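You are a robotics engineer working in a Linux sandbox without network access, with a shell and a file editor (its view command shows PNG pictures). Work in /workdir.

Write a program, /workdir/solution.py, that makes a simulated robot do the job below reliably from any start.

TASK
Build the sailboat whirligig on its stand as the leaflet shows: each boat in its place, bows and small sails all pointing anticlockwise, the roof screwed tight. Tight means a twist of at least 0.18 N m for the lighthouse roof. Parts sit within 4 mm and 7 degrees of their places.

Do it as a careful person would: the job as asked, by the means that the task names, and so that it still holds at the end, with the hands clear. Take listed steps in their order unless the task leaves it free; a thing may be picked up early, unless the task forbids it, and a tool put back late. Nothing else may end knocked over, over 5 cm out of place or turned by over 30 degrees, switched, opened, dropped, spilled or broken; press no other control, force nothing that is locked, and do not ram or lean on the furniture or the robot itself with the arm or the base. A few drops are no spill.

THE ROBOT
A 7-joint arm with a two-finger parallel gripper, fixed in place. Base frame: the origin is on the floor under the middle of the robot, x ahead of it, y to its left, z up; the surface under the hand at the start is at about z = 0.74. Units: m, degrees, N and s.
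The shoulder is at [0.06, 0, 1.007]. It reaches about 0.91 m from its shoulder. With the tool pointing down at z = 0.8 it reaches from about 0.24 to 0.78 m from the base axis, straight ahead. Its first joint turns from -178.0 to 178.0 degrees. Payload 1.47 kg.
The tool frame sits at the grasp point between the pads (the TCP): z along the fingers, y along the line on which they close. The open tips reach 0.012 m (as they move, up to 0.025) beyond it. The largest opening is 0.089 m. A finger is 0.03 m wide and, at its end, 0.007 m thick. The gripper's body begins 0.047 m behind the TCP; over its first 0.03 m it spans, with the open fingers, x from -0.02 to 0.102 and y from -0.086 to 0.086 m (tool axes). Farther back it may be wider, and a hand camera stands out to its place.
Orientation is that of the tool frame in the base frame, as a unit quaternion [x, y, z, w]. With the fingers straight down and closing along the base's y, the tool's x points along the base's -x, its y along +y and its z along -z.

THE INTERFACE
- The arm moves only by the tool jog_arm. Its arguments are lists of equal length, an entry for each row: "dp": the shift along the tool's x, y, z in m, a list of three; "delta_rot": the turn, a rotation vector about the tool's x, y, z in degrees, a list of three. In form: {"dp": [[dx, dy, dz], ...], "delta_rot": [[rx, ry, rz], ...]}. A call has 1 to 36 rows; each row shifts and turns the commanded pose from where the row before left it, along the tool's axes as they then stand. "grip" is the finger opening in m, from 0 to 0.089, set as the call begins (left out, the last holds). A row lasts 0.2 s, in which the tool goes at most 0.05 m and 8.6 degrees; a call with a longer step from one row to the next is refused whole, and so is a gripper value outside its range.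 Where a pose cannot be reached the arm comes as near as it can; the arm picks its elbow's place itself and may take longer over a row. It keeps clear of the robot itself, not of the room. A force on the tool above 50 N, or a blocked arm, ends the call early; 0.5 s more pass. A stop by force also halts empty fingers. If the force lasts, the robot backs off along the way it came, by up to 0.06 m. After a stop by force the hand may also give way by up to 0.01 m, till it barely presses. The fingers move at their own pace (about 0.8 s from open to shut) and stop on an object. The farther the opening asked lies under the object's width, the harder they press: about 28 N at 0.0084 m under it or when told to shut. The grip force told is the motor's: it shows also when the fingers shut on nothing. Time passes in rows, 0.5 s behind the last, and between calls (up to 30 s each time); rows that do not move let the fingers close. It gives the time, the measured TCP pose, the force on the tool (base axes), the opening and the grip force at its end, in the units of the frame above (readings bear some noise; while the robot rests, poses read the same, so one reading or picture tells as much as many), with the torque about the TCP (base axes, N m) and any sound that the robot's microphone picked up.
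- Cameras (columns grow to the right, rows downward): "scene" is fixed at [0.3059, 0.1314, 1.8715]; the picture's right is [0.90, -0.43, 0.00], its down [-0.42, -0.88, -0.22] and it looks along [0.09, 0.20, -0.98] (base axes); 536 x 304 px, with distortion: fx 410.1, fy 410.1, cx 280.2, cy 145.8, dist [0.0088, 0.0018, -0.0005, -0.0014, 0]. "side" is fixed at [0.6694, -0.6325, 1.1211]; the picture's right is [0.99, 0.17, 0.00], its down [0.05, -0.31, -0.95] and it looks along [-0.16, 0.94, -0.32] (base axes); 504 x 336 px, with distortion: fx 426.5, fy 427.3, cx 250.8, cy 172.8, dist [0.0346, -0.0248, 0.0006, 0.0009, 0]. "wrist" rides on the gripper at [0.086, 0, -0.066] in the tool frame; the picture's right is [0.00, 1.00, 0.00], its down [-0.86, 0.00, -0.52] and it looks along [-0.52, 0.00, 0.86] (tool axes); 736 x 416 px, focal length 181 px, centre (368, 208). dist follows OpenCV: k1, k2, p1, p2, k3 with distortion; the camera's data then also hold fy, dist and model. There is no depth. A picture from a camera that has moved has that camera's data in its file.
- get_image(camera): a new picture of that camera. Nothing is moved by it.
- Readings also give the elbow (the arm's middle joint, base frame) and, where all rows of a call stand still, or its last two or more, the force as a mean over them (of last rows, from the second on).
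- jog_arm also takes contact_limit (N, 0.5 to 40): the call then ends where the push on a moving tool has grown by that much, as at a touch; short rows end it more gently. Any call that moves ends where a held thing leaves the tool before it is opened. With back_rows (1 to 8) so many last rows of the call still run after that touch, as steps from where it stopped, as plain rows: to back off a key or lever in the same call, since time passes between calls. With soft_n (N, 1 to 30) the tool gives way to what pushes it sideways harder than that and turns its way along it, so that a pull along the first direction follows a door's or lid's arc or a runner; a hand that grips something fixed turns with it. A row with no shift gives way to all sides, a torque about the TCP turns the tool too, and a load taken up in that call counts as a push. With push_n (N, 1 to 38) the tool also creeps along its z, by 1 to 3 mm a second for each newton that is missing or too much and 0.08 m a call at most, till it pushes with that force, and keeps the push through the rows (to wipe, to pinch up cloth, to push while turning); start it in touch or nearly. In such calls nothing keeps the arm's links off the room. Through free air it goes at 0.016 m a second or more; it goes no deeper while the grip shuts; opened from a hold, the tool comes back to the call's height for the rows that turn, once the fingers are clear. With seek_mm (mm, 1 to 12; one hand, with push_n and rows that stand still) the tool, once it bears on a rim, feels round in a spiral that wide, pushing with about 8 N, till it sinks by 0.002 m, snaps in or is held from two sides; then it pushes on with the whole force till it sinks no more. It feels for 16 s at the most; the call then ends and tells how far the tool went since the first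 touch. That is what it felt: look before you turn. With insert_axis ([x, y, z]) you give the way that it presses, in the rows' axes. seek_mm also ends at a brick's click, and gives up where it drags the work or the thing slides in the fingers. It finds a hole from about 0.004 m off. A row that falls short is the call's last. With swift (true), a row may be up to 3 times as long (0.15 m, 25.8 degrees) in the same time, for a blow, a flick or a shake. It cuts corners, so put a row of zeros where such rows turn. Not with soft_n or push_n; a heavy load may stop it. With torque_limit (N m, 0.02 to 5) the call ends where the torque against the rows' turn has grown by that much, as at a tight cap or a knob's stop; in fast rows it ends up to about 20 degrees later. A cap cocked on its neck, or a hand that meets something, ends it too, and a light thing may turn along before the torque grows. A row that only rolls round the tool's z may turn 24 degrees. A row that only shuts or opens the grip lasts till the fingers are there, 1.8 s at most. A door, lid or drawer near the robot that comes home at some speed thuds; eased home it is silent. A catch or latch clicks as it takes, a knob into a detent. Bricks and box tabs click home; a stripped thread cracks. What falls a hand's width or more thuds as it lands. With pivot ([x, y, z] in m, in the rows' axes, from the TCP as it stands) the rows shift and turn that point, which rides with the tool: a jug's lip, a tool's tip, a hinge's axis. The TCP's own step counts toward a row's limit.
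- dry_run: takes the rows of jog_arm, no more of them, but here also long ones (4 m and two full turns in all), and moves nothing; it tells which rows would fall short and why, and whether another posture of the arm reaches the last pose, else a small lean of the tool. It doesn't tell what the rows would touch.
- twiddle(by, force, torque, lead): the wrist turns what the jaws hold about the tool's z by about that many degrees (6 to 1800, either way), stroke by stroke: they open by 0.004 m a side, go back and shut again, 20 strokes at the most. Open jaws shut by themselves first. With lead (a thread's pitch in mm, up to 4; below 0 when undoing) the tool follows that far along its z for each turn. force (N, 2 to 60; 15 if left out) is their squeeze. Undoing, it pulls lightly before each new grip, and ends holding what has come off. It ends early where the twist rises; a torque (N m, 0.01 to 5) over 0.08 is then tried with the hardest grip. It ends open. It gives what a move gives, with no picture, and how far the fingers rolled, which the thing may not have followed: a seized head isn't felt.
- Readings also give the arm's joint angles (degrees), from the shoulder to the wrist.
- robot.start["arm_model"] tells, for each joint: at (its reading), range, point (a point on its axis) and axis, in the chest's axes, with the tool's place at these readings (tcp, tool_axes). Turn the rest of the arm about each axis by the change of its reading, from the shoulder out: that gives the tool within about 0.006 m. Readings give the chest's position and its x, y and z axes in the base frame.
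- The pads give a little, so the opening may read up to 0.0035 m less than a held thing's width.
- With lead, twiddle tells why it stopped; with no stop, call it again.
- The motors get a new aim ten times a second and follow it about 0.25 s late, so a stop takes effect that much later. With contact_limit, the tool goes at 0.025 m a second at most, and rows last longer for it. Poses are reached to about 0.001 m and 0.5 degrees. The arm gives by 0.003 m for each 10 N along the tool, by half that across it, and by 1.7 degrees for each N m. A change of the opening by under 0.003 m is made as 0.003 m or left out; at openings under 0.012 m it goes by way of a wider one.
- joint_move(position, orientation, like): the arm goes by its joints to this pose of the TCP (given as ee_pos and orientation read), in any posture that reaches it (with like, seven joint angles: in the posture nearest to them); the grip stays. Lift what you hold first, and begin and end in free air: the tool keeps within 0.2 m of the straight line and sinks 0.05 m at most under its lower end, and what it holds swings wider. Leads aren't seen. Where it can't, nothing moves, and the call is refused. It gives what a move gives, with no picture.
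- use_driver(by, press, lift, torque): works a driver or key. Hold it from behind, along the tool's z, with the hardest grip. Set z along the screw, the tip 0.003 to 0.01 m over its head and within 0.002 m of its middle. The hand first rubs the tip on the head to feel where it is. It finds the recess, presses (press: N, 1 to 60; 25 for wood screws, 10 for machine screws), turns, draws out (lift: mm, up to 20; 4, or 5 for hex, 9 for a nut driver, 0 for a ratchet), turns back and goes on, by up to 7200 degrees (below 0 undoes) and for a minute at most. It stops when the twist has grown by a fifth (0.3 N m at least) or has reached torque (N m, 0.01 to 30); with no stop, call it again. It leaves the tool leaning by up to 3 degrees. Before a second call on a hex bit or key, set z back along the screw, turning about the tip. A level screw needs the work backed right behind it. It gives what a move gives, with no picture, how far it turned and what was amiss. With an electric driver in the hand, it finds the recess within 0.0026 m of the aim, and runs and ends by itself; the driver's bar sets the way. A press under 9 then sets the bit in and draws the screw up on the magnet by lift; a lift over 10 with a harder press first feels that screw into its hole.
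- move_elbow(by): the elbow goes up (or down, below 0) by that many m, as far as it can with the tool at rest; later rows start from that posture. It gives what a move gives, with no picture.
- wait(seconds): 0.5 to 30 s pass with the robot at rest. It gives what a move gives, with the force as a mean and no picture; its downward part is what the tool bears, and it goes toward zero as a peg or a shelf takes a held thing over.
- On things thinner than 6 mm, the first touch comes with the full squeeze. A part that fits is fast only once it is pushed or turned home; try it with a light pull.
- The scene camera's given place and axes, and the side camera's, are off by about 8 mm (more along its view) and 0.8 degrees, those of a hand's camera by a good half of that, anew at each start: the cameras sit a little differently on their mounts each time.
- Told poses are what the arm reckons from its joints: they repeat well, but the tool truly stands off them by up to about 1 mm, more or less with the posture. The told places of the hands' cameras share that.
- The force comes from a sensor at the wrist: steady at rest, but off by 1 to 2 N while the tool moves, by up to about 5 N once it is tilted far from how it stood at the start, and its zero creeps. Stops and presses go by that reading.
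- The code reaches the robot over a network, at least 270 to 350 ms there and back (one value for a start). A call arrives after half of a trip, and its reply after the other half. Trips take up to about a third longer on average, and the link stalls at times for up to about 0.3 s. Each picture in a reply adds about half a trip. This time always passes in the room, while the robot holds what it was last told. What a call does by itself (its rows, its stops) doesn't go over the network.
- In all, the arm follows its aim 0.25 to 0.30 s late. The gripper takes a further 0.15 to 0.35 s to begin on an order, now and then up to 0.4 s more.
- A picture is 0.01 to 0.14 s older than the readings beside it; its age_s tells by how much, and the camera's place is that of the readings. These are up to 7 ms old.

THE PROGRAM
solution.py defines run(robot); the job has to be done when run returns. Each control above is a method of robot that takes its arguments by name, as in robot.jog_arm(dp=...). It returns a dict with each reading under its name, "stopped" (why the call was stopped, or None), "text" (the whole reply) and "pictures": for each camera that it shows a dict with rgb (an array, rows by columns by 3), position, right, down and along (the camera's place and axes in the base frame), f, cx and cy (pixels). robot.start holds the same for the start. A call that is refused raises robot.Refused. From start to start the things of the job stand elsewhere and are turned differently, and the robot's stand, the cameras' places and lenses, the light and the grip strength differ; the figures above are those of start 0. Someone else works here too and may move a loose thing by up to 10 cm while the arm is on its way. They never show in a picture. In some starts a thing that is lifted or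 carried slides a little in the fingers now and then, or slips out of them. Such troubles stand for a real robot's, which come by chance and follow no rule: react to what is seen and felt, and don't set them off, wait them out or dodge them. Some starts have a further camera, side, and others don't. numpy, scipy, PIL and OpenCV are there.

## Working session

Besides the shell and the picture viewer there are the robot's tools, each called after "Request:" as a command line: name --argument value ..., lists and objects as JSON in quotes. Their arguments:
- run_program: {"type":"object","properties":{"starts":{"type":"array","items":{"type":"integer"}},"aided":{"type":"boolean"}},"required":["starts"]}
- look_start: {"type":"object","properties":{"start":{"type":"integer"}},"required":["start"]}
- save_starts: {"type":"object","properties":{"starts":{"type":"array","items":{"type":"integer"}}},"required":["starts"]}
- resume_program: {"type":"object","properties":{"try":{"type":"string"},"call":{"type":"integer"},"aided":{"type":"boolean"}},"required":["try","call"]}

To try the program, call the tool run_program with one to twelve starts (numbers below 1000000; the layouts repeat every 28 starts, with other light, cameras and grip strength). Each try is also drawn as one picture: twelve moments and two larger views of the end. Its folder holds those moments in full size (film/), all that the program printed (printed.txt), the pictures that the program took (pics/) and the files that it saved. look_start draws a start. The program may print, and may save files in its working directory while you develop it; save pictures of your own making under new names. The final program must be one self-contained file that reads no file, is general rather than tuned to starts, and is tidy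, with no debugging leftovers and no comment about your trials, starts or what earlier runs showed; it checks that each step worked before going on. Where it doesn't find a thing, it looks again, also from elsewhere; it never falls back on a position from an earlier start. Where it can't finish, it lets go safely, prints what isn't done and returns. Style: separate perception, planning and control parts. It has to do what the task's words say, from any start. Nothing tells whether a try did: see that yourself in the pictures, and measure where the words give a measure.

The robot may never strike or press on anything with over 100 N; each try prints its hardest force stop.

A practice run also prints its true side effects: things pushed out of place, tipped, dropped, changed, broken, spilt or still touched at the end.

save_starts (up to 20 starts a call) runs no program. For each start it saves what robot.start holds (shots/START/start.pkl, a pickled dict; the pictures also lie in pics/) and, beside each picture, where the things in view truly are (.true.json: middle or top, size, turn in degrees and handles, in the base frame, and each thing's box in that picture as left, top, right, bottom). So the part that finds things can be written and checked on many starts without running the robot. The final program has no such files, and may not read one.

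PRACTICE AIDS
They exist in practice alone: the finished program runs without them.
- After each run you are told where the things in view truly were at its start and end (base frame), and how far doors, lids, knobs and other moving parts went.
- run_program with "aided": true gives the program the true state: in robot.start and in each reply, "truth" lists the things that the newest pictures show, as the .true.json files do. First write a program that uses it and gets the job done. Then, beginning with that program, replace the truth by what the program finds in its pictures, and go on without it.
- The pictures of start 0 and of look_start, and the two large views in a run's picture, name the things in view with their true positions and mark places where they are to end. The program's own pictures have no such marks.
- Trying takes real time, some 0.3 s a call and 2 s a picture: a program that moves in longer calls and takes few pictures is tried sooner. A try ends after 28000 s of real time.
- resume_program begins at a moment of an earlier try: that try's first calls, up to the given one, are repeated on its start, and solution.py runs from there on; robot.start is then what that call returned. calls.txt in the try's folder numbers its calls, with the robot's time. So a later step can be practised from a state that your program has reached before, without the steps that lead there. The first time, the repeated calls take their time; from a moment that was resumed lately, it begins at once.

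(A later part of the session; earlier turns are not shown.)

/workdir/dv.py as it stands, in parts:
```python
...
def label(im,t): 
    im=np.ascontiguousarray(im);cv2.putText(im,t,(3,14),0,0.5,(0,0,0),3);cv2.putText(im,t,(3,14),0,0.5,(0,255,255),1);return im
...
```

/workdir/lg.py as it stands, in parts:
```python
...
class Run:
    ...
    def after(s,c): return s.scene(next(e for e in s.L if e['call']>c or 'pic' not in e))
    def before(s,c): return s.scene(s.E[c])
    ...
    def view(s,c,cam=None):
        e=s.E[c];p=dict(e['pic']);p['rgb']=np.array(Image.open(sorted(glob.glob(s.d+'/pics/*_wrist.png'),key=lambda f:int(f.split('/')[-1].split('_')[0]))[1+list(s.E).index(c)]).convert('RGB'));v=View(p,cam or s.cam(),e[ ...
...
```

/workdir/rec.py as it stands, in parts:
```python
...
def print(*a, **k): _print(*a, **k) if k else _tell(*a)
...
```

Request:
run_program --starts '[39,42,45,47]' --aided true

```text
start 39: the program ran to its end; ended at 2546 s after 865 calls; force stops 0; side effects: none; picture: runs/028_start39/film.png
truly, at the start (base frame, m): whirligig stand middle [0.513, 0.459, 0.834], turned -144.0 degrees; brass bearing disc middle [0.778, 0.258, 0.744], turned -141.0 degrees; teal cross arm middle [0.349, 0.539, 0.756], turned 53.0 degrees; white cross arm middle [0.213, 0.357, 0.756], turned -30.0 degrees; red boat hull middle [0.423, 0.338, 0.752], turned -85.0 degrees; wooden sail middle [0.056, 0.506, 0.81], turned -48.0 degrees; blue boat hull middle [0.684, -0.143, 0.752], turned -157.0 degrees; wooden sail middle [0.108, 0.552, 0.81], turned -48.0 degrees; orange boat hull middle [0.628, 0.137, 0.752], turned -79.0 degrees; wooden sail middle [0.161, 0.599, 0.81], turned -48.0 degrees; green boat hull middle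 [0.621, -0.011, 0.752], turned 121.0 degrees; wooden sail middle [0.213, 0.646, 0.81], turned -48.0 degrees; white tower piece middle [0.539, 0.306, 0.762], turned 133.0 degrees; black tower piece middle [0.783, -0.081, 0.757], turned 6.0 degrees; gallery disc middle [0.742, 0.093, 0.744], turned -170.0 degrees; lantern bead middle [0.652, 0.341, 0.751], turned -176.0 degrees
truly, at the end (base frame, m): whirligig stand middle [0.512, 0.459, 0.834], turned -144.0 degrees; brass bearing disc middle [0.512, 0.459, 0.784], turned -77.0 degrees; teal cross arm middle [0.511, 0.458, 0.804], turned 0.0 degrees; white cross arm middle [0.511, 0.459, 0.804], turned -90.0 degrees; red boat hull middle [0.633, 0.471, 0.813], turned 91.0 degrees; wooden sail middle [0.389, 0.445, 0.875], turned -89.0 degrees; blue boat hull middle [0.499, 0.58, 0.813], turned -178.0 degrees; wooden sail middle [0.497, 0.579, 0.875], turned -179.0 degrees; orange boat hull middle [0.389, 0.447, 0.813], turned -89.0 degrees; wooden sail middle [0.632, 0.473, 0.875], turned 91.0 degrees; green boat hull middle [0.524, 0.337, 0.813], turned 1.0 degrees; wooden sail middle [0.527, 0.338, 0.875], turned 1.0 degrees; white tower piece middle [0.512, 0.458, 0.828], turned 141.0 degrees; black tower piece middle [0.511, 0.459, 0.868], turned 52.0 degrees; gallery disc middle [0.512, 0.459, 0.89], turned -140.0 degrees; lantern bead middle [0.512, 0.459, 0.906], turned -161.0 degrees
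 478 Trouble: INJECTED sail at [0.21 0.64 0.99].
 612 Trouble: INJECTED sail at [0.07 0.5  0.98].
 731 Trouble: INJECTED sail at [0.06 0.5  0.94].

start 42: the program ran to its end; ended at 3031 s after 1127 calls; force stops 0; side effects: none; picture: runs/028_start42/film.png
truly, at the start (base frame, m): whirligig stand middle [0.516, 0.104, 0.834], turned 6.0 degrees; brass bearing disc middle [0.441, -0.036, 0.744], turned 106.0 degrees; teal cross arm middle [0.506, 0.226, 0.756], turned -7.0 degrees; white cross arm middle [0.424, 0.301, 0.756], turned -2.0 degrees; red boat hull middle [0.348, 0.057, 0.752], turned -169.0 degrees; wooden sail middle [0.395, 0.424, 0.81], turned -85.0 degrees; blue boat hull middle [0.511, -0.443, 0.752], turned 174.0 degrees; wooden sail middle [0.465, 0.43, 0.81], turned -85.0 degrees; orange boat hull middle [0.415, -0.188, 0.752], turned 171.0 degrees; wooden sail middle [0.535, 0.437, 0.81], turned -85.0 degrees; green boat hull middle [0.348, -0.381, 0.752], turned 173.0 degrees; wooden sail middle [0.604, 0.443, 0.81], turned -85.0 degrees; white tower piece middle [0.595, -0.04, 0.762], turned -108.0 degrees; black tower piece middle [0.622, -0.194, 0.757], turned -9.0 degrees; gallery disc middle [0.296, -0.235, 0.744], turned -52.0 degrees; lantern bead middle [0.712, -0.339, 0.751], turned -87.0 degrees
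truly, at the end (base frame, m): whirligig stand middle [0.516, 0.104, 0.834], turned 6.0 degrees; brass bearing disc middle [0.515, 0.104, 0.784], turned 115.0 degrees; teal cross arm middle [0.516, 0.104, 0.804], turned 26.0 degrees; white cross arm middle [0.516, 0.104, 0.804], turned -63.0 degrees; red boat hull middle [0.621, 0.168, 0.813], turned 115.0 degrees; wooden sail middle [0.62, 0.169, 0.875], turned 115.0 degrees; blue boat hull middle [0.449, 0.208, 0.813], turned -154.0 degrees; wooden sail middle [0.584, 0.002, 0.875], turned 26.0 degrees; orange boat hull middle [0.412, 0.04, 0.813], turned -64.0 degrees; wooden sail middle [0.413, 0.037, 0.875], turned -64.0 degrees; green boat hull middle [0.582, 0.0, 0.813], turned 27.0 degrees; wooden sail middle [0.447, 0.207, 0.875], turned -153.0 degrees; white tower piece middle [0.515, 0.104, 0.828], turned -93.0 degrees; black tower piece middle [0.516, 0.104, 0.868], turned 18.0 degrees; gallery disc middle [0.515, 0.104, 0.89], turned -4.0 degrees; lantern bead middle [0.516, 0.104, 0.906], turned -46.0 degrees
 418  held True [ 17.4   0.5 -15.7] [-0.  16.6 -0. ] free [ 3.2 -0.1 -4. ] [0.1 2.3 0. ] 0.93 [-11  11  14 102  -3  67 -24]
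 422  gauge 13.2
 423  held True [ 1.1 -0.  -2.7] [0. 0. 0.] free [ 3.  -0.2 -3.3] [0.3 1.7 0. ] 0.86 [ -4  27  12  79 -11  91 -18]
 427  gauge 2.3
 428  held True [ 0.3 -0.  -2.4] [0. 0. 0.] free [ 1.  -0.2 -2.2] [0.3 0.7 0. ] 0.88 [ -4  27  12  79 -11  91 -18]
 480 Trouble: the sail didn't go onto the green hull.
 489  gauge 2.0
 490  held True [ 0.8  0.  -1.7] [-0.  0.  0.] free [ 2.1 -0.2 -1.2] [0.2 0.5 0. ] 0.85 [ 38  50  17  54 -24  91 -41]
 600  held True [-1.   0.3 -5.3] [0. 0. 0.] free [-0.6  0.   0. ] [-0.1 -0.1 -0. ] 0.85 [ 12  11 -12 102   2  67 -27]
 652 Trouble: the sail didn't go onto the green hull.
 661  gauge 5.5
 662  held True [-2.   0.1 -4.2] [0. 0. 0.] free [-1.5  0.1 -0.5] [-0.1 -1.  -0. ] 0.87 [ 30  36  17  78 -10  68 -47]
 770  held True [ 15.4   0.8 -13.8] [-0.4 14.9 -0. ] free [-0.1  0.  -0.4] [-0.  -0.5  0. ] 0.94 [ 10  12  -9 101   2  68 -28]
 774  gauge 11.7
 775  held True [ 1.6 -0.  -2.9] [-0. -0. -0.] free [ 4.  -0.1 -4.1] [0.1 2.4 0. ] 0.88 [ 11  26  -9  80  -2  88 -24]
 779  gauge 2.4
 780  held True [ 0.8 -0.  -2. ] [-0. -0. -0.] free [ 1.7 -0.1 -2.5] [0.1 1.  0. ] 0.89 [ 10  25  -8  81  -2  88 -24]
 832 Trouble: the sail didn't go onto the green hull.
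 842  held True [-0.3  0.  -1.7] [-0. -0. -0.] free [ 2.4 -0.1 -0.7] [0.1 0.3 0. ] 0.86 [ 36  34  20  80 -21  80 -35]
 984 Trouble: the sail isn't where it was.

start 45: the program ran to its end; ended at 3264 s after 847 calls; force stops 0; side effects: none; picture: runs/028_start45/film.png
truly, at the start (base frame, m): whirligig stand middle [0.504, 0.057, 0.834], turned -90.0 degrees; brass bearing disc middle [0.553, -0.131, 0.744], turned -79.0 degrees; teal cross arm middle [0.547, 0.269, 0.756], turned -3.0 degrees; white cross arm middle [0.503, 0.342, 0.756], turned 4.0 degrees; red boat hull middle [0.377, 0.116, 0.752], turned 68.0 degrees; wooden sail middle [0.448, 0.448, 0.81], turned -83.0 degrees; blue boat hull middle [0.399, -0.374, 0.752], turned 66.0 degrees; wooden sail middle [0.517, 0.457, 0.81], turned -83.0 degrees; orange boat hull middle [0.613, 0.1, 0.752], turned 97.0 degrees; wooden sail middle [0.587, 0.466, 0.81], turned -83.0 degrees; green boat hull middle [0.509, -0.24, 0.752], turned 28.0 degrees; wooden sail middle [0.656, 0.475, 0.81], turned -83.0 degrees; white tower piece middle [0.693, -0.17, 0.762], turned -13.0 degrees; black tower piece middle [0.497, -0.387, 0.757], turned 111.0 degrees; gallery disc middle [0.666, -0.071, 0.744], turned 54.0 degrees; lantern bead middle [0.393, 0.006, 0.751], turned 91.0 degrees
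truly, at the end (base frame, m): whirligig stand middle [0.504, 0.057, 0.834], turned -90.0 degrees; brass bearing disc middle [0.504, 0.056, 0.784], turned -36.0 degrees; teal cross arm middle [0.503, 0.057, 0.804], turned -12.0 degrees; white cross arm middle [0.504, 0.057, 0.804], turned 78.0 degrees; red boat hull middle [0.625, 0.042, 0.813], turned 78.0 degrees; wooden sail middle [0.38, 0.069, 0.875], turned -103.0 degrees; blue boat hull middle [0.519, 0.177, 0.813], turned 170.0 degrees; wooden sail middle [0.626, 0.044, 0.875], turned 77.0 degrees; orange boat hull middle [0.381, 0.071, 0.813], turned -102.0 degrees; wooden sail middle [0.624, 0.495, 0.762], turned -58.0 degrees; green boat hull middle [0.489, -0.065, 0.813], turned -12.0 degrees; wooden sail middle [0.516, 0.177, 0.875], turned 167.0 degrees; white tower piece middle [0.504, 0.057, 0.828], turned 6.0 degrees; black tower piece middle [0.504, 0.056, 0.868], turned 159.0 degrees; gallery disc middle [0.503, 0.057, 0.89], turned 56.0 degrees; lantern bead middle [0.504, 0.057, 0.906], turned 169.0 degrees
  41 MOVED brass bearing disc [ 0.553 -0.131  0.744] [ 0.506 -0.054  0.744] -79.0 -73.0 0
 370 Trouble: INJECTED sail at [0.59 0.45 0.96].
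 447 Trouble: the sail isn't where it was.
 591 Trouble: the sail isn't where it was.
 656 Trouble: the sail isn't where it was.
 721 Trouble: the sail isn't where it was.
 795 Trouble: the sail isn't where it was.
 842 Trouble: the sail isn't where it was.
 847 Not done: sail on the green hull.

start 47: the program ran to its end; ended at 2033 s after 657 calls; force stops 0; side effects: none; picture: runs/028_start47/film.png
truly, at the start (base frame, m): whirligig stand middle [0.428, 0.07, 0.834], turned 84.0 degrees; brass bearing disc middle [0.688, -0.022, 0.744], turned -154.0 degrees; teal cross arm middle [0.445, 0.223, 0.756], turned -2.0 degrees; white cross arm middle [0.487, 0.288, 0.756], turned -175.0 degrees; red boat hull middle [0.608, -0.174, 0.752], turned 179.0 degrees; wooden sail middle [0.458, 0.442, 0.81], turned -99.0 degrees; blue boat hull middle [0.342, -0.465, 0.752], turned 30.0 degrees; wooden sail middle [0.527, 0.432, 0.81], turned -99.0 degrees; orange boat hull middle [0.374, -0.114, 0.752], turned -22.0 degrees; wooden sail middle [0.596, 0.421, 0.81], turned -99.0 degrees; green boat hull middle [0.509, -0.232, 0.752], turned -1.0 degrees; wooden sail middle [0.665, 0.411, 0.81], turned -99.0 degrees; white tower piece middle [0.457, -0.397, 0.762], turned 114.0 degrees; black tower piece middle [0.587, -0.394, 0.757], turned 104.0 degrees; gallery disc middle [0.562, 0.0, 0.744], turned 109.0 degrees; lantern bead middle [0.512, -0.287, 0.751], turned -107.0 degrees
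truly, at the end (base frame, m): whirligig stand middle [0.428, 0.07, 0.834], turned 84.0 degrees; brass bearing disc middle [0.428, 0.069, 0.784], turned -136.0 degrees; teal cross arm middle [0.427, 0.069, 0.804], turned 43.0 degrees; white cross arm middle [0.428, 0.069, 0.804], turned 135.0 degrees; red boat hull middle [0.508, 0.161, 0.813], turned 133.0 degrees; wooden sail middle [0.506, 0.163, 0.875], turned 133.0 degrees; blue boat hull middle [0.334, 0.148, 0.813], turned -136.0 degrees; wooden sail middle [0.333, 0.146, 0.875], turned -136.0 degrees; orange boat hull middle [0.347, -0.023, 0.813], turned -47.0 degrees; wooden sail middle [0.349, -0.025, 0.875], turned -47.0 degrees; green boat hull middle [0.521, -0.01, 0.813], turned 44.0 degrees; wooden sail middle [0.523, -0.008, 0.875], turned 44.0 degrees; white tower piece middle [0.427, 0.07, 0.828], turned -179.0 degrees; black tower piece middle [0.428, 0.07, 0.868], turned 148.0 degrees; gallery disc middle [0.427, 0.069, 0.89], turned 122.0 degrees; lantern bead middle [0.428, 0.07, 0.906], turned -34.0 degrees
 114  held True [-0.1 -0.1  1.8] [-0.  0. -0.] free [ 0.  -0.3  0. ] [0.4 0.1 0. ] 0.92 [ 18 -25 -12 135  -5  70  -4]
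 334 Trouble: INJECTED sail at [0.44 0.43 0.99].
 446  held True [ 0.4 -0.2 -1.5] [-0.  0. -0.] free [-0.1 -0.1  0.2] [ 0.2  1.4 -0. ] 0.88 [ 47  13  18 117 -65  56 -66]
 463 Trouble: INJECTED sail at [0.45 0.42 0.91].
 513 Trouble: INJECTED sail at [0.47 0.44 0.96].
 609  gauge -4.2
 610  held True [-4.7 -2.8  5.2] [ 1.9 -1.4  0. ] free [ 0.1 -0.2 -0.2] [ 0.2  0.5 -0. ] 0.86 [ 47  14  19 116 -66  57 -65]
```

```bash
cd /workdir && for s in 45 42; do echo == $s; grep "Trouble\|made out\|MOVED\|STOP\|set down\|drag\|gauge\|Not done\|END" runs/028_start$s/trace.txt | cut -c1-170 | head -50; done
```

```text
== 45
  41  155.6 MOVED brass bearing disc [ 0.553 -0.131  0.744] [ 0.506 -0.054  0.744] -79.0 -73.0 0
  77  237.8 set down
  92  275.4 set down
 328 1014.6  gauge -0.3
 352 1073.3  gauge -0.4
 370 1110.3 Trouble: INJECTED sail at [0.59 0.45 0.96].
 408 1227.2 made out sail lead [0.615 0.47  0.795] 0.44 ('', array([0.603, 0.461, 0.767]), 98) true ([0.624, 0.495, 0.762], 90)
 417 1279.2 made out sail lead [0.65  0.52  0.745] 0.76 ('', array([0.624, 0.494, 0.763]), 90) true ([0.624, 0.495, 0.762], 90)
 430 1335.6  gauge -0.3
 447 1379.5 made out sail lead [0.624 0.494 0.763] 0.39 ('', array([0.607, 0.469, 0.755]), 85) true ([0.624, 0.495, 0.762], 90)
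 447 1379.5 Trouble: the sail isn't where it was.
 485 1513.1 made out sail lead [0.615 0.475 0.795] 0.48 ('', array([0.614, 0.459, 0.767]), 95) true ([0.624, 0.495, 0.762], 90)
 494 1566.7 made out sail lead [0.655 0.52  0.745] 0.42 ('', array([0.625, 0.466, 0.756]), 99) true ([0.624, 0.495, 0.762], 90)
 503 1625.1 made out sail lead [0.59  0.53  0.745] 0.45 ('', array([0.606, 0.455, 0.763]), 93) true ([0.624, 0.495, 0.762], 90)
 512 1685.0 made out sail lead [0.575 0.43  0.795] 0.43 ('', array([0.624, 0.468, 0.757]), 98) true ([0.624, 0.495, 0.762], 90)
 521 1745.0 made out sail lead [0.57 0.65 0.83] 0.00 None true ([0.624, 0.495, 0.762], 90)
 564 1900.0 made out sail lead [0.615 0.475 0.795] 0.44 ('', array([0.613, 0.461, 0.757]), 90) true ([0.624, 0.495, 0.762], 90)
 573 1952.4 made out sail lead [0.655 0.52  0.745] 0.42 ('', array([0.623, 0.467, 0.759]), 95) true ([0.624, 0.495, 0.762], 90)
 582 2000.6 made out sail lead [0.59  0.53  0.745] 0.76 ('', array([0.624, 0.494, 0.763]), 90) true ([0.624, 0.495, 0.762], 90)
 591 2050.6 made out sail lead [0.624 0.494 0.763] 0.44 ('', array([0.625, 0.465, 0.758]), 95) true ([0.624, 0.495, 0.762], 90)
 591 2050.6 Trouble: the sail isn't where it was.
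 629 2184.7 made out sail lead [0.615 0.475 0.795] 0.43 ('', array([0.625, 0.467, 0.755]), 99) true ([0.624, 0.495, 0.762], 90)
 638 2235.8 made out sail lead [0.655 0.52  0.745] 0.41 ('', array([0.624, 0.465, 0.755]), 98) true ([0.624, 0.495, 0.762], 90)
 647 2293.2 made out sail lead [0.59  0.53  0.745] 0.71 ('', array([0.624, 0.494, 0.763]), 90) true ([0.624, 0.495, 0.762], 90)
 656 2343.7 made out sail lead [0.624 0.494 0.763] 0.43 ('', array([0.612, 0.458, 0.762]), 91) true ([0.624, 0.495, 0.762], 90)
 656 2343.7 Trouble: the sail isn't where it was.
 694 2495.3 made out sail lead [0.615 0.475 0.795] 0.43 ('', array([0.625, 0.466, 0.757]), 96) true ([0.624, 0.495, 0.762], 90)
 703 2546.8 made out sail lead [0.655 0.52  0.745] 0.42 ('', array([0.626, 0.466, 0.757]), 98) true ([0.624, 0.495, 0.762], 90)
 712 2598.2 made out sail lead [0.59  0.53  0.745] 0.72 ('', array([0.624, 0.494, 0.763]), 90) true ([0.624, 0.495, 0.762], 90)
 721 2651.1 made out sail lead [0.624 0.494 0.763] 0.41 ('', array([0.605, 0.456, 0.756]), 100) true ([0.624, 0.495, 0.762], 90)
 721 2651.1 Trouble: the sail isn't where it was.
 759 2792.0 made out sail lead [0.615 0.475 0.795] 0.47 ('', array([0.614, 0.459, 0.762]), 89) true ([0.624, 0.495, 0.762], 90)
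 768 2846.1 made out sail lead [0.655 0.52  0.745] 0.48 ('', array([0.618, 0.462, 0.765]), 91) true ([0.624, 0.495, 0.762], 90)
 777 2905.7 made out sail lead [0.59  0.53  0.745] 0.41 ('', array([0.625, 0.465, 0.755]), 94) true ([0.624, 0.495, 0.762], 90)
 786 2960.9 made out sail lead [0.655 0.43  0.83 ] 0.74 ('', array([0.624, 0.495, 0.763]), 90) true ([0.624, 0.495, 0.762], 90)
 795 3015.7 made out sail lead [0.624 0.495 0.763] 0.45 ('', array([0.611, 0.458, 0.761]), 91) true ([0.624, 0.495, 0.762], 90)
 795 3015.7 Trouble: the sail isn't where it was.
 833 3167.4 made out sail lead [0.615 0.475 0.795] 0.76 ('', array([0.624, 0.494, 0.763]), 90) true ([0.624, 0.495, 0.762], 90)
 842 3222.4 made out sail lead [0.624 0.494 0.763] 0.45 ('', array([0.62 , 0.464, 0.764]), 87) true ([0.624, 0.495, 0.762], 90)
 842 3222.4 Trouble: the sail isn't where it was.
 847 3264.0 Not done: sail on the green hull.
 847 3264.0 END cpu 897 real 2170
== 42
  66  216.7 set down
  80  247.1 set down
 389 1091.2  gauge 0.0
 417 1167.0  gauge -0.6
 422 1181.9  gauge 13.2
 427 1198.1  gauge 2.3
 480 1280.5 Trouble: the sail didn't go onto the green hull.
 489 1306.2  gauge 2.0
 552 1415.8 set down
 599 1561.7  gauge -0.1
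 652 1643.3 Trouble: the sail didn't go onto the green hull.
 661 1668.8  gauge 5.5
 724 1776.8 set down
 769 1918.0  gauge -0.2
 774 1935.0  gauge 11.7
 779 1952.2  gauge 2.4
 832 2035.0 Trouble: the sail didn't go onto the green hull.
 841 2059.8  gauge 1.6
 904 2170.3 set down
 944 2285.9 made out sail lead [-0.068 -0.492  0.804] 0.32 ('', array([-0.191, -0.478,  0.801]), 27) true ([0.364, -0.047, 0.742], 90)
 952 2341.1 made out sail lead [ 0.37  -0.06   0.745] 0.86 ('', array([ 0.365, -0.046,  0.743]), 90) true ([0.364, -0.047, 0.742], 90)
 966 2413.4  gauge -0.1
 984 2457.5 Trouble: the sail isn't where it was.
1022 2583.8 made out sail lead [0.315 0.31  0.804] 0.72 ('', array([0.317, 0.308, 0.797]), 25) true ([0.316, 0.309, 0.797], 26)
1031 2642.2 made out sail lead [0.317 0.308 0.797] 0.74 ('', array([0.316, 0.308, 0.797]), 26) true ([0.316, 0.309, 0.797], 26)
1044 2709.0  gauge 0.1
1059 2755.5 made out sail lead [ 0.366 -0.045  0.743] 0.86 ('', array([ 0.365, -0.047,  0.743]), 90) true ([0.364, -0.047, 0.742], 90)
1077 2836.4 set down
1088 2860.3 made out sail lead [0.431 0.415 0.763] 0.80 ('', array([0.43 , 0.416, 0.762]), 90) true ([0.429, 0.416, 0.762], 90)
1105 2945.0  gauge 0.5
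1127 3030.9 END cpu 661 real 2188
```

View /workdir/runs/028_start45/film.png

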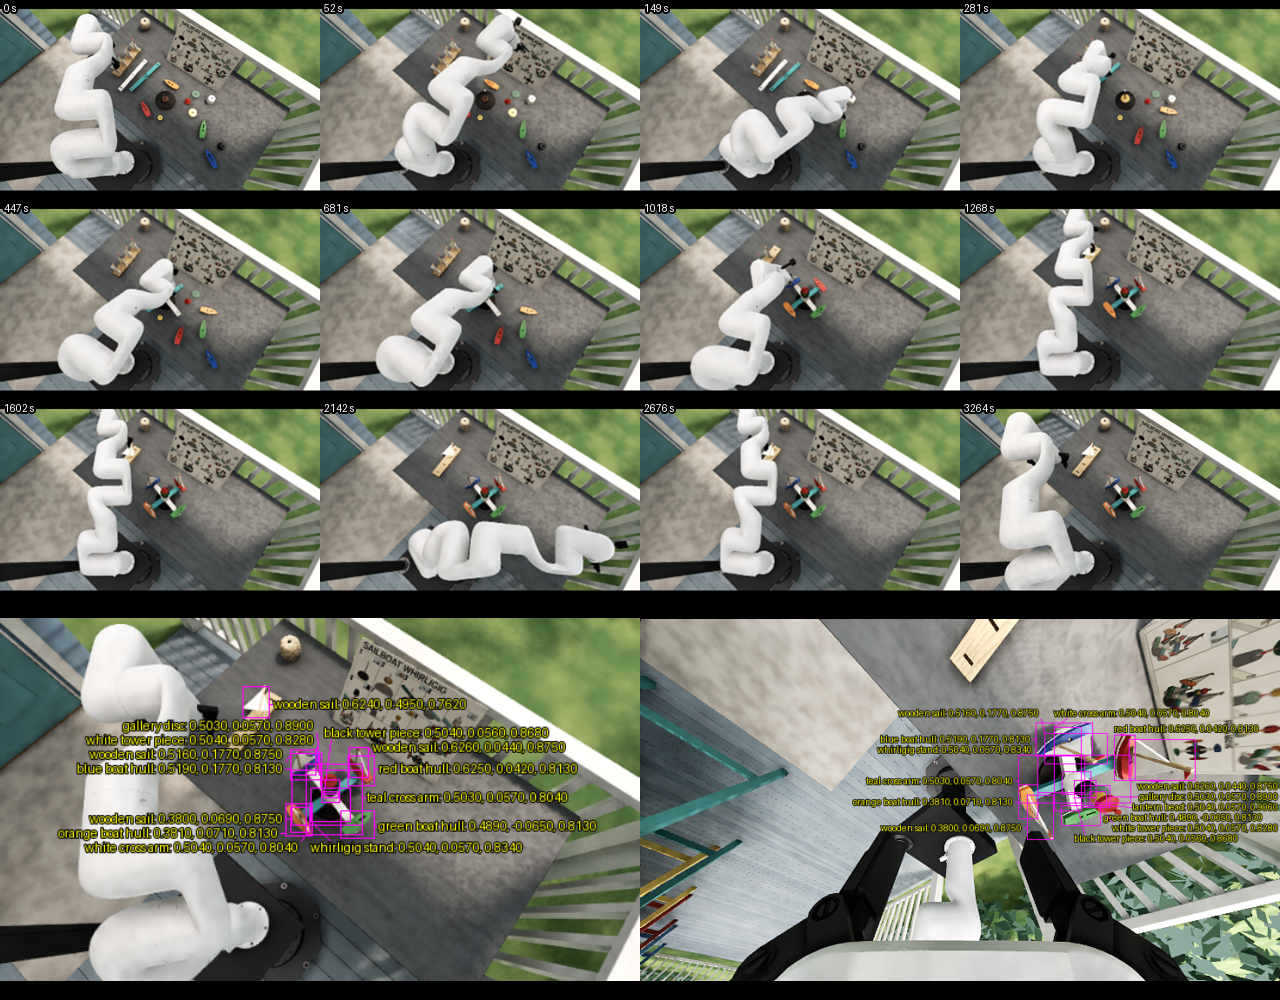

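```bash
cd /workdir && awk '$1>=400 && $1<=495' runs/028_start42/trace.txt | cut -c1-230 | head -70; cat lg.py | head -60
```

```text
 402 1114.4  sight stand True [ 0.1  0.1 -0. ] [0.  0.  0.2] 0.71 0.50
 402 1114.4  mounted sail 0.8 yaw 27.0
 406 1133.2  sight rack True [-0.5  0.9 -0. ] [0.  0.  0.1] 0.96 0.89
 406 1133.2  closely sail [ 0.1 -0.3  0. ] [ 0.   0.  -0.9] 0.89
 406 1133.2  sight sail True [-0.5  1.1 -0. ] [0.  0.  0.1] 0.88 0.30
 409 1138.8  sight rack True [0.3 0.  0. ] [ 0.   0.  -0.1] 0.93 0.84
 409 1138.8  closely sail [ 0.1 -1.3  0. ] [ 0.  0. -0.] 0.85
 409 1138.8  sight sail True [ 0.3 -0.1  0. ] [ 0.   0.  -0.1] 0.84 0.09
 411 1141.7  seize sail True off [-0.5 -0.5 -0.4] [ 0.2 -0.2  0.1] bias [-1.2  0.8 -0.3] [-0.3 -1.4  0. ] w 0.0047 tilt 0 [ 34  56   9  54  -8  72 127]
 415 1155.4    true held wooden sail [ 0.2 -0.5 -0.3] 0
 415 1155.4  sight stand True [ 0.  -0.2 -0. ] [0. 0. 0.] 0.54 0.59
 415 1155.4  closely green hull [-0.2  0.4  0. ] [ 0.  0. -0.] 0.86
 417 1167.0  gauge -0.6
 418 1168.5  held True [ 17.4   0.5 -15.7] [-0.  16.6 -0. ] free [ 3.2 -0.1 -4. ] [0.1 2.3 0. ] 0.93 [-11  11  14 102  -3  67 -24]
 420 1172.0    true held wooden sail [ 0.9 -0.7 10. ] 16
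 420 1172.0  sight stand True [-0.4 -0.4  0. ] [0. 0. 0.] 0.43 0.57
 420 1172.0  closely green hull [-0.2  0.2  0. ] [ 0.   0.  -0.3] 0.86
 422 1181.9  gauge 13.2
 423 1183.4  held True [ 1.1 -0.  -2.7] [0. 0. 0.] free [ 3.  -0.2 -3.3] [0.3 1.7 0. ] 0.86 [ -4  27  12  79 -11  91 -18]
 425 1186.7    true held wooden sail [-4.1 -0.5 -0.1] 16
 425 1186.7  sight stand True [ 1.7 -0.9  0. ] [ 0.   0.  -0.5] 0.26 0.55
 425 1186.7  closely green hull [-0.6  1.7  0. ] [-0.  -0.   0.2] 0.86
 427 1198.1  gauge 2.3
 428 1199.7  held True [ 0.3 -0.  -2.4] [0. 0. 0.] free [ 1.  -0.2 -2.2] [0.3 0.7 0. ] 0.88 [ -4  27  12  79 -11  91 -18]
 480 1280.5  down taps 26 [16.2 16.3 16.2 16.2 16.4 16.2 16.3 16.1 16.4 16.3 16.2 16.3 16.4 16.4 16.3 16.3 16.1 16.4 16.2 16.2 16.3 16.2 16.1 16.2 16.2 16.1] F [0.9, 0.2, 0.3]
 480 1280.5 Trouble: the sail didn't go onto the green hull.
 481 1282.3   . wait None [ -4  29  10  84 -11  83 -19] 0.0047 [0.601, 0.0069, 0.9236]
 485 1290.6   . joint_move None [  6 -10   4 101   1  89   0] 0.0047 [0.4733, 0.073, 1.1305]
 487 1297.6    true held wooden sail [-5.4 -0.9 -0.6] 17
 487 1297.6  sight rack True [ 0.4 -1.4 -0. ] [ 0.  0. -0.] 0.92 0.95
 487 1297.6  closely rack [0.3 0.1 0. ] [ 0.   0.  -0.1] 0.93
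 489 1306.2  gauge 2.0
 490 1307.8  held True [ 0.8  0.  -1.7] [-0.  0.  0.] free [ 2.1 -0.2 -1.2] [0.2 0.5 0. ] 0.85 [ 38  50  17  54 -24  91 -41]
from dv import *
import json,sys,os
from PIL import Image
ALL={k.name:k for k in Scene.SEARCH_ORDER+[SAIL]}
LJ=[None]+RACK_JOINTS+LEAFLET_JOINTS
def rundir(r): return sorted(glob.glob('/workdir/runs/%s*'%r))[-1] if not os.path.isdir('/workdir/runs/'+r) else '/workdir/runs/'+r
class Run:
    def __init__(s,r):
        s.d=rundir(r);s.L=pickle.load(open(s.d+'/log.pkl','rb'));s.k=int(s.d.split('start')[1].split('_')[0]);s.E={e['call']:e for e in s.L if 'pic' in e}
    def scene(s,e):
        S=Scene();S.table=e['table'];S.ground=e.get('ground',e['table']);S.clutter=e['clutter'];S.held_as_seen=e['seen']
        for n,p,h,m in e['bodies']:
            S.bodies.append(Body(ALL[n],p,h,LJ[m]))
        return S
    def after(s,c): return s.scene(next(e for e in s.L if e['call']>c or 'pic' not in e))
    def before(s,c): return s.scene(s.E[c])
    def cam(s,e=None):
        e=e or s.L[-1];c=HandCamera();c.error=e['error'].copy();c.correction=twist(c.error);c.grey=e['grey'];return c
    def view(s,c,cam=None):
        e=s.E[c];p=dict(e['pic']);p['rgb']=np.array(Image.open(sorted(glob.glob(s.d+'/pics/*_wrist.png'),key=lambda f:int(f.split('/')[-1].split('_')[0]))[1+list(s.E).index(c)]).convert('RGB'));v=View(p,cam or s.cam(),e['opening']);v.rgb=p['rgb'];return v
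    def ls(s):
        for c,e in s.E.items(): print(c,'/'.join(e['stack']),[n for n,p,h,m in e['bodies'] if h])
```

```bash
cd /workdir && cat src/20_fit.py && cat dv.py
```

```text
# ======================================================================================
# Perception
# ======================================================================================

CAMERA_MOUNT = shift(0.0865, 0, -0.067) @ turn("y", -31.16) @ turn("z", 90)

# How far a fit may turn a body (degrees) and shift it (mm) about and along x, y and z.
ON_TABLE = (0, 0, 5, 8, 8, 0)
ON_SEAT = (0, 0, 2, 1.5, 1.5, 0)
IN_HAND = (1.5, 5, 0, 4, 1.5, 4)
SLIDING = (0, 0, 0, 0, 0.5, 4)
TUMBLED = (8, 8, 8, 6, 6, 6)

# Hue range (degrees), then the saturations and brightnesses (table = 1) at which a match
# is nil and full.
COLOURS = {
    "table": (None, (0.16, 0.08), (0.4, 0.6)),
    "white": (None, (0.33, 0.25), (1.1, 2.1)),
    "canvas": (None, (0.45, 0.35), (1.1, 1.8)),
    "black": (None, (9, 8), (0.95, 0.35)),
    "red": ((-12, 16), (0.25, 0.35), (0.3, 0.5)),
    "orange": ((20, 45), (0.24, 0.32), (0.8, 1.1)),
    "wood": ((18, 45), (0.11, 0.19), (0.8, 1.1)),
    "brass": ((24, 56), (0.1, 0.18), (0.6, 0.8)),
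    "yellow": ((35, 62), (0.12, 0.2), (0.7, 1.0)),
    "green": ((95, 128), (0.09, 0.17), (0.25, 0.45)),
    "sea green": ((127, 160), (0.07, 0.15), (0.25, 0.45)),
    "teal": ((163, 198), (0.14, 0.22), (0.25, 0.45)),
    "blue": ((205, 236), (0.2, 0.3), (0.25, 0.45)),
}


@dataclass(eq=False)
class Body:
    """A thing and its pose (in the tool frame while it is held).

    joint is where it sits, if it isn't loose, and checked tells that it was seen to be home there.
    """
    kind: Kind
    pose: np.ndarray
    held: bool = False
    joint: Joint = None
    checked: bool = False

    @property
    def shape(self):
        return self.kind.shape

    @property
    def middle(self):
        return apply(self.pose, self.shape.middle)

    @property
    def skin(self):
        return apply(self.pose, self.shape.skin)

    @property
    def tumbled(self):
        return tilt_of(self.pose) > 5

    def pose_in(self, view):
        return view.tool @ self.pose if self.held else self.pose


class HandCamera:
    """How the camera truly sits, relative to its told pose, and how it shows the table's grey."""

    def __init__(self):
        self.error = np.zeros(6)
        self.correction = np.eye(4)
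        self.grey = np.full(3, 110, np.float32)


def ramp(values, nil, full):
    return np.clip((values - nil) / (full - nil), 0, 1)


class View:
    """One picture of the hand camera."""

    def __init__(self, picture, camera, opening):
        axes = np.column_stack([picture["right"], picture["down"], picture["along"]])
        self.told = make_pose(Rotation.from_matrix(axes).as_matrix(), picture["position"])
        self.tool = self.told @ inverse(CAMERA_MOUNT)
        self.camera, self.hand = camera, hand_shape(round(opening / MM))
        self.focal = picture["f"]
        self.centre = np.array([picture["cx"], picture["cy"]]) - 0.5
        self.image = cv2.GaussianBlur(np.asarray(picture["rgb"], np.float32), (0, 0), 0.6)
        self.size = np.array(self.image.shape[1::-1])

    @property
    def pose(self):
        return self.told @ self.camera.correction

    def project(self, points):
        local = apply(inverse(self.pose), points)
        return self.centre + self.focal * local[..., :2] / np.maximum(local[..., 2:], 1e-3)

    def sample(self, pixels, image):
        return cv2.remap(image, np.asarray(pixels, np.float32), None, cv2.INTER_LINEAR,
                         borderMode=cv2.BORDER_REPLICATE)

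    @cached_property
    def tints(self):
        return cv2.split(cv2.cvtColor(self.image / self.camera.grey, cv2.COLOR_RGB2HSV))

    @lru_cache(maxsize=8)
    def likeness(self, colour):
        """For each pixel, how well it matches one of the COLOURS (or print), from 0 to 1."""
        if colour == "print":
            shade = np.log(self.image.mean(2) + 8)
            return ramp(cv2.GaussianBlur(abs(shade - cv2.GaussianBlur(shade, (0, 0), 2)), (0, 0), 2), 0.02, 0.04)
        hues, saturations, brightnesses = COLOURS[colour]
        hue, saturation, brightness = self.tints
        match = ramp(saturation, *saturations) * ramp(brightness, *brightnesses)
        if hues:
            match *= ramp(abs(wrap(hue - sum(hues) / 2)) - (hues[1] - hues[0]) / 2, 4, -4)
        return match

    def silhouette(self, shape, pose, grow=0):
        """The pixels that a shape covers, grown (or shrunk) by some pixels."""
        mask = np.zeros(self.image.shape[:2], np.uint8)
        for corners in shape.corners:
            if apply(inverse(self.pose) @ pose, corners)[:, 2].max() > 0.02:
                pixels = np.clip(self.project(apply(pose, corners)), -5e4, 5e4)
                cv2.fillConvexPoly(mask, cv2.convexHull((8 * pixels).round().astype(np.int32)), 1, shift=3)
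        kernel = np.ones((2 * abs(grow) + 1,) * 2, np.uint8)
        return (cv2.dilate if grow > 0 else cv2.erode)(mask, kernel) > 0

    @cached_property
    def hand_pixels(self):
        return self.silhouette(self.hand, self.tool, 5)

    @cached_property
    def steepness(self):
        """For each pixel, the cosine between its ray and the plumb line."""
        pixels = np.dstack(np.meshgrid(*map(np.arange, self.size)))
        rays = unit(np.dstack([pixels - self.centre, np.full(pixels.shape[:2], self.focal)]))
        return np.maximum(-rays @ self.told[2, :3], 0).astype(np.float32)

    def free_of(self, others):
        """The pixels that show neither the hand nor any of the others."""
        covered = self.hand_pixels.copy()
        for body in others:
            covered |= self.silhouette(body.shape, body.pose_in(self), 1)
        return ~covered

    def colour_distance(self, colour, others):
        """For each pixel, how far off the nearest one of a colour is; little where others cover it."""
        own = (self.likeness(colour) > 0.3) & ~self.hand_pixels
        for body in others:
            own &= ~self.silhouette(body.shape, body.pose_in(self), 2) | (self.likeness(body.kind.colour) < 0.1)
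        distance = cv2.distanceTransform(np.uint8(~own), cv2.DIST_L2, 3)
        return np.where(self.free_of(others), 6 * np.log1p(distance / 6), np.minimum(distance, 5)).astype(np.float32)

    def sees(self, points, others=()):
        """Which points are in the picture and hidden neither by the hand nor by others."""
        pixels, eye = self.project(points), self.pose[:3, 3]
        seen = ((pixels > 4) & (pixels < self.size - 5)).all(-1)
        for shape, pose in [(self.hand, self.tool)] + [(b.shape, b.pose_in(self)) for b in others]:
            back = inverse(pose)
            seen[seen] = ~shape.hides(apply(back, points[seen]), apply(back, eye), 1.2 * MM)
        return seen

    def edges_of(self, body, others=()):
        """The visible edge points of a body: places, pixels, pixel normals and weights."""
        pose = body.pose_in(self)
        eye = apply(inverse(pose), self.pose[:3, 3])
        points, tangents, weights = body.shape.edges_from(eye)
        seen = ~body.shape.hides(points, eye, -0.25 * MM)
        points, tangents = apply(pose, points), tangents @ pose[:3, :3].T
        seen[seen] = self.sees(points[seen], [b for b in others if b is not body])
        points, pixels = points[seen], self.project(points[seen])
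        along = unit(self.project(points + 0.5 * MM * tangents[seen]) - pixels)
        return points, pixels, along[:, ::-1] * (1, -1), weights[seen]

    def find_edges(self, pixels, normals, reach):
        """For each pixel, the offset along its normal to the likeliest edge, and how distinct that is."""
        steps = np.arange(-reach - 2.0, reach + 2.01, 0.5)
        profile = self.sample(pixels[:, None] + steps[:, None] * normals[:, None], self.image)
        slope = np.linalg.norm(profile[:, 2:] - profile[:, :-2], axis=2)
        before, middle, after = slope[:, :-2], slope[:, 1:-1], slope[:, 2:]
        merit = np.sqrt(middle) * np.exp(-0.5 * (steps[2:-2] / (0.6 * reach)) ** 2)
        merit *= (middle >= before) & (middle > after)
        pick = np.arange(len(pixels)), merit.argmax(1)
        bend = np.minimum(before[pick] - 2 * middle[pick] + after[pick], -1e-6)
        offset = steps[2:-2][pick[1]] + np.clip(0.25 * (before[pick] - after[pick]) / bend, -0.5, 0.5)
        return offset, np.clip((middle[pick] - 2.0) / 10.0, 0.0, 1.0) * (merit[pick] > 0)


def fit(bodies, views, others=(), play=ON_TABLE, reaches=(4, 3, 2, 1.5, 1.5), calibrate=False):
    """Moves the bodies (and the camera's mount) until their edges lie on those in the views."""
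    camera, everything = views[0].camera, list(bodies) + [b for b in others if b not in bodies]
    play = np.tile(np.r_[np.radians(play[:3]), np.array(play[3:]) * MM], len(bodies))
    play = np.r_[play, np.r_[np.radians([0.8] * 3), [6 * MM] * 3] * calibrate]
    free, moved = play > 0, np.r_[np.zeros(6 * len(bodies)), camera.error]
    for reach in reaches:
        rows, offsets, weights = [np.zeros((0, len(play)))], [np.zeros(0)], [np.zeros(0)]
        for view, (index, body) in product(views, enumerate(bodies)):
            points, pixels, normals, weight = view.edges_of(body, everything)
            if len(points) < 5:
                continue
            offset, distinct = view.find_edges(pixels, normals, reach)
            local = apply(inverse(view.pose), points)
            pull = np.c_[normals, -(normals * local[:, :2]).sum(1) / local[:, 2]] * view.focal / local[:, 2:]
            frame = (view.tool if body.held else np.eye(4)) @ shift(*body.middle)
            own_pull = pull @ view.pose[:3, :3].T @ frame[:3, :3]
            row = np.zeros((len(points), len(play)))
            row[:, 6 * index:6 * index + 6] = np.c_[np.cross(apply(inverse(frame), points), own_pull), own_pull]
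            row[:, -6:] = -np.c_[np.cross(local, pull), pull]
            rows.append(row)
            offsets.append(offset)
            weights.append(weight * distinct)
        rows, offsets, weights = np.vstack(rows)[:, free], np.concatenate(offsets), np.concatenate(weights)
        step, stiffness = np.zeros(len(play)), 1 / play[free] ** 2
        for scale in (0.6, 0.4, 0.3, 0.3):
            trust = weights / (1 + ((offsets - rows @ step[free]) / (scale * reach)) ** 2) ** 2
            step[free] = np.linalg.solve(rows.T * trust @ rows + np.diag(stiffness),
                                         rows.T @ (trust * offsets) - stiffness * moved[free])
        moved += step
        camera.error, camera.correction = moved[-6:].copy(), twist(moved[-6:])
        for index, body in enumerate(bodies):
            body.pose = about(body.middle, twist(step[6 * index:6 * index + 6])) @ body.pose


def support(body, views, others=()):
    """The share of a body's visible edges that the views bear out (0 if too few are visible)."""
    agreed = total = 0.0
    for view in views:
        points, pixels, normals, weight = view.edges_of(body, others)
        if len(points) >= 5:
            offset, distinct = view.find_edges(pixels, normals, 1.5)
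            agreed += (weight * distinct * np.exp(-0.5 * (offset / 0.8) ** 2)).sum()
            total += weight.sum()
    return agreed / max(total, 15.0)
import glob,pickle,cv2,numpy as np
for f in sorted(glob.glob('/workdir/src/*.py')): exec(compile(open(f).read(),f,'exec'))
from mont import mont
def load(run): return pickle.load(open(glob.glob('/workdir/runs/%s*/log.pkl'%run)[0],'rb'))
def mkviews(L,cam): 
    V=[]
    for p in L:
        v=View(p,cam,p['reading']['gripper_width']);v.rgb=p['rgb'];v.tag=p['tag'];V.append(v)
    return V
def overlay(v,bodies,others=(),z=4,size=None,pad=12):
    E=[v.edges_of(b,list(bodies)+list(others)) for b in bodies];px=np.vstack([e[1] for e in E])
    if len(px)==0: return np.zeros((50,50,3),np.uint8)
    lo=np.maximum(px.min(0)-pad,0).astype(int);hi=np.minimum(px.max(0)+pad,v.size).astype(int)
    if size: z=size/max(hi-lo)
    im=cv2.resize(np.ascontiguousarray(v.rgb[lo[1]:hi[1],lo[0]:hi[0],::-1]),None,fx=z,fy=z,interpolation=cv2.INTER_CUBIC)
    for p in px: cv2.circle(im,tuple(np.round(((p-lo+0.5)*z-0.5)*4).astype(int)),4,(255,0,255),-1,cv2.LINE_AA,2)
    return im
def label(im,t): 
    im=np.ascontiguousarray(im);cv2.putText(im,t,(3,14),0,0.5,(0,0,0),3);cv2.putText(im,t,(3,14),0,0.5,(0,255,255),1);return im
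np.set_printoptions(suppress=True,precision=4,linewidth=200)
def rectify(v,T,x0,x1,y0,y1,res=0.15,grid=10):
    X,Y=np.meshgrid(np.arange(x0,x1,res),np.arange(y1,y0,-res));P=apply(T,np.stack([X,Y,0*X],-1)*MM)
    px=v.project(P).astype(np.float32);im=cv2.remap(np.ascontiguousarray(v.rgb[:,:,::-1]),px[...,0],px[...,1],cv2.INTER_CUBIC)
    for x in range(int(np.ceil(x0/grid))*grid,int(x1),grid):
        for y in range(int(np.ceil(y0/grid))*grid,int(y1),grid): cv2.drawMarker(im,(int(round((x-x0)/res)),int(round((y1-y)/res))),(0,0,255) if x and y else (255,0,0),0,7,1)
    return im
```

```bash
cd /workdir && awk '($1>=540 && $1<=665) || ($1>=755 && $1<=785)' runs/028_start42/trace.txt | grep -v "sight \|closely\|mounted" | cut -c1-200 | head -50; cat > t1.py <<'E'
from lg import *
R=Run('028_start42');ims=[]
print([ (c,e['stack'][-2:]) for c,e in R.E.items() if 405<c<430 or 590<c<605])
for c in [c for c,e in R.E.items() if (410<c<417 or 592<c<600) and ('take' in e['stack'][-2:] or 'line_up' in e['stack'])]:
    v=R.view(c);S=R.after(c+3 if 'line_up' in R.E[c]['stack'] else c);B=R.before(c)
    ims.append(label(cv2.resize(np.ascontiguousarray(v.rgb[60:416,250:490,::-1]),None,fx=1.6,fy=1.6,interpolation=cv2.INTER_CUBIC),str(c)))
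cv2.imwrite('v/a.png',np.hstack(ims))
E
export OMP_NUM_THREADS=1 OPENBLAS_NUM_THREADS=1; python3 t1.py; cat hb.py
```

```text
 542 1389.5  down taps 26 [15.8 15.7 15.7 15.8 15.8 15.7 15.7 15.8 15.8 15.7 15.7 15.7 15.5 15.6 15.7 15.7 15.7 15.6 15.7 15.8 15.5 15.6 15.6 15.7 15.6 16. ] F [0.9, 0.0, 0.4]
 543 1391.4   . wait None [ 38  52  16  58 -24  84 -40] 0.0047 [0.5383, 0.4248, 0.859]
 547 1400.8   . joint_move None [ 50 -10   0 101   0  89   0] 0.0047 [0.3302, 0.3219, 1.1299]
 550 1411.7  let go [-0.3  0.   1.6] [-0.1 -0.1  0. ] F [0.9, -0.1, 0.7]
 552 1415.8 set down
 553 1417.7   . wait None [ 50  10   7 113 -12  71 -33] 0.0148 [0.3412, 0.3522, 0.9144]
 557 1426.3   . joint_move None [ 49 -10   1 101   0  89   0] 0.0148 [0.3305, 0.3215, 1.1298]
 580 1483.9   . move_elbow None [-24  23 -27  79  14  55  -8] 0.0875 [0.5405, -0.4809, 1.0806]
 593 1534.8  seize sail True off [ 1.7 -1.  -0. ] [-0.1 -0.   0.7] bias [-3.  -0.   0.4] [ 0.2 -2.  -0. ] w 0.0047 tilt 0 [ 26  -3  16 144   1  39 127]
 597 1549.2    true held wooden sail [-1.  -0.2  7. ] 26
 599 1561.7  gauge -0.1
 600 1563.2  held True [-1.   0.3 -5.3] [0. 0. 0.] free [-0.6  0.   0. ] [-0.1 -0.1 -0. ] 0.85 [ 12  11 -12 102   2  67 -27]
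 652 1643.3  down taps 26 [19.1 19.4 19.1 19.5 19.3 19.4 19.2 19.4 19.4 19.2 19.2 19.5 19.4 19.5 19.5 19.4 19.3 19.3 19.3 19.3 19.3 19.3 18.8 19.5 19.1 19.3] F [1.6, 0.1, 0.1]
 652 1643.3 Trouble: the sail didn't go onto the green hull.
 653 1645.2   . wait None [ 10  15 -11 105   4  60 -29] 0.0047 [0.5975, 0.0056, 0.9257]
 657 1653.4   . joint_move None [ 10 -10   0 101   0  89   0] 0.0047 [0.4737, 0.0725, 1.1297]
 659 1660.3    true held wooden sail [-0.1 -0.8 12.9] 26
 661 1668.8  gauge 5.5
 662 1670.3  held True [-2.   0.1 -4.2] [0. 0. 0.] free [-1.5  0.1 -0.5] [-0.1 -1.  -0. ] 0.87 [ 30  36  17  78 -10  68 -47]
 763 1892.4  seize sail True off [ 0.1  0.4 -0.2] [0.  0.2 0.1] bias [-0.5  0.3 -0.4] [ 0.2 -0.7 -0. ] w 0.0047 tilt 0 [ 50  29  -5  98   3  53 129]
 767 1906.7    true held wooden sail [-0.1 -0.  -0.7] 0
 769 1918.0  gauge -0.2
 770 1919.5  held True [ 15.4   0.8 -13.8] [-0.4 14.9 -0. ] free [-0.1  0.  -0.4] [-0.  -0.5  0. ] 0.94 [ 10  12  -9 101   2  68 -28]
 772 1923.1    true held wooden sail [ 1.1 -0.8  8.2] 15
 774 1935.0  gauge 11.7
 775 1936.6  held True [ 1.6 -0.  -2.9] [-0. -0. -0.] free [ 4.  -0.1 -4.1] [0.1 2.4 0. ] 0.88 [ 11  26  -9  80  -2  88 -24]
 777 1939.8    true held wooden sail [-3.2 -1.   0.3] 15
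 779 1952.2  gauge 2.4
 780 1953.8  held True [ 0.8 -0.  -2. ] [-0. -0. -0.] free [ 1.7 -0.1 -2.5] [0.1 1.  0. ] 0.89 [ 10  25  -8  81  -2  88 -24]
[(406, ['reach_for', 'look_from']), (409, ['take', 'reach_for']), (411, ['fetch', 'take']), (415, ['line_up', 'look_from']), (420, ['line_up', 'look_from']), (425, ['line_up', 'look_from']), (591, ['take', 'reach_for']), (593, ['fetch', 'take']), (597, ['line_up', 'look_from'])]
from lg import *
from multiprocessing import Pool
PURE=(0,0,0,0,0.5,4)
def variant(self, view, margin=0.08):
    body, before = self.held, self.held_as_seen
    merit, pose = self.pose_in_hand([before], view, PURE)
    if merit < 0.8 or has_moved(before, pose, 1.5 * MM, 2):
        starts = [shift(z=z * MM) @ before for z in (0, 4, 8, 12, -5)]
        slid = self.pose_in_hand(starts, view, PURE)
        starts = [shift(x * MM) @ about((0, 0, 0.015), turn("y", angle)) @ start for x, angle, start in product((0, -4, 4), (0, -10, 10), starts)]
        pushed = self.pose_in_hand(starts, view, IN_HAND)
        merit, pose = max((merit + 0.18, pose), (slid[0] + 0.12, slid[1]), pushed, key=itemgetter(0))
    if has_moved(before, pose, 1.5 * MM, 2):
        body.pose, self.held_as_seen = pose @ inverse(before) @ body.pose, pose
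    fit([body], [view], self.bodies, (0, 0, 0, 3, 1, 0), reaches=(3, 2, 1.5))
def go(r):
    try: R=Run(r)
    except Exception: return []
    out=[]
    for c,e in R.E.items():
        if 'line_up' not in e['stack'] or not e['truth']: continue
        v=R.view(c,R.cam(e));res=[]
        for f in (Scene.sight_held,variant):
            S=R.before(c);h=S.held
            if not h or h.kind in (SAIL,ROOF): break
            f(S,v);p=apply(v.tool@h.pose,h.shape.middle);t=min(e['truth'],key=lambda t:np.linalg.norm(t['centre']-p))
            res.append(np.r_[(t['centre']-p)@v.tool[:3,:3]/MM,tilt_of(v.tool@h.pose)-t['tilt']])
        if res: out.append((r,c,h.kind.name,res))
    return out
if __name__=='__main__':
    runs=[d.split('/')[-1] for d in sorted(glob.glob('runs/02[2-5]*'))]
    with Pool(2) as p: A=sum(p.map(go,runs,1),[])
    E=np.array([a[3] for a in A]);print(len(A),'rms',np.sqrt((E**2).mean(0)).round(2))
    for a in A:
        if np.abs(a[3][0]-a[3][1]).max()>0.5 or np.abs(a[3][1]).max()>2: print(a[:3],a[3][0].round(1),a[3][1].round(1))
```

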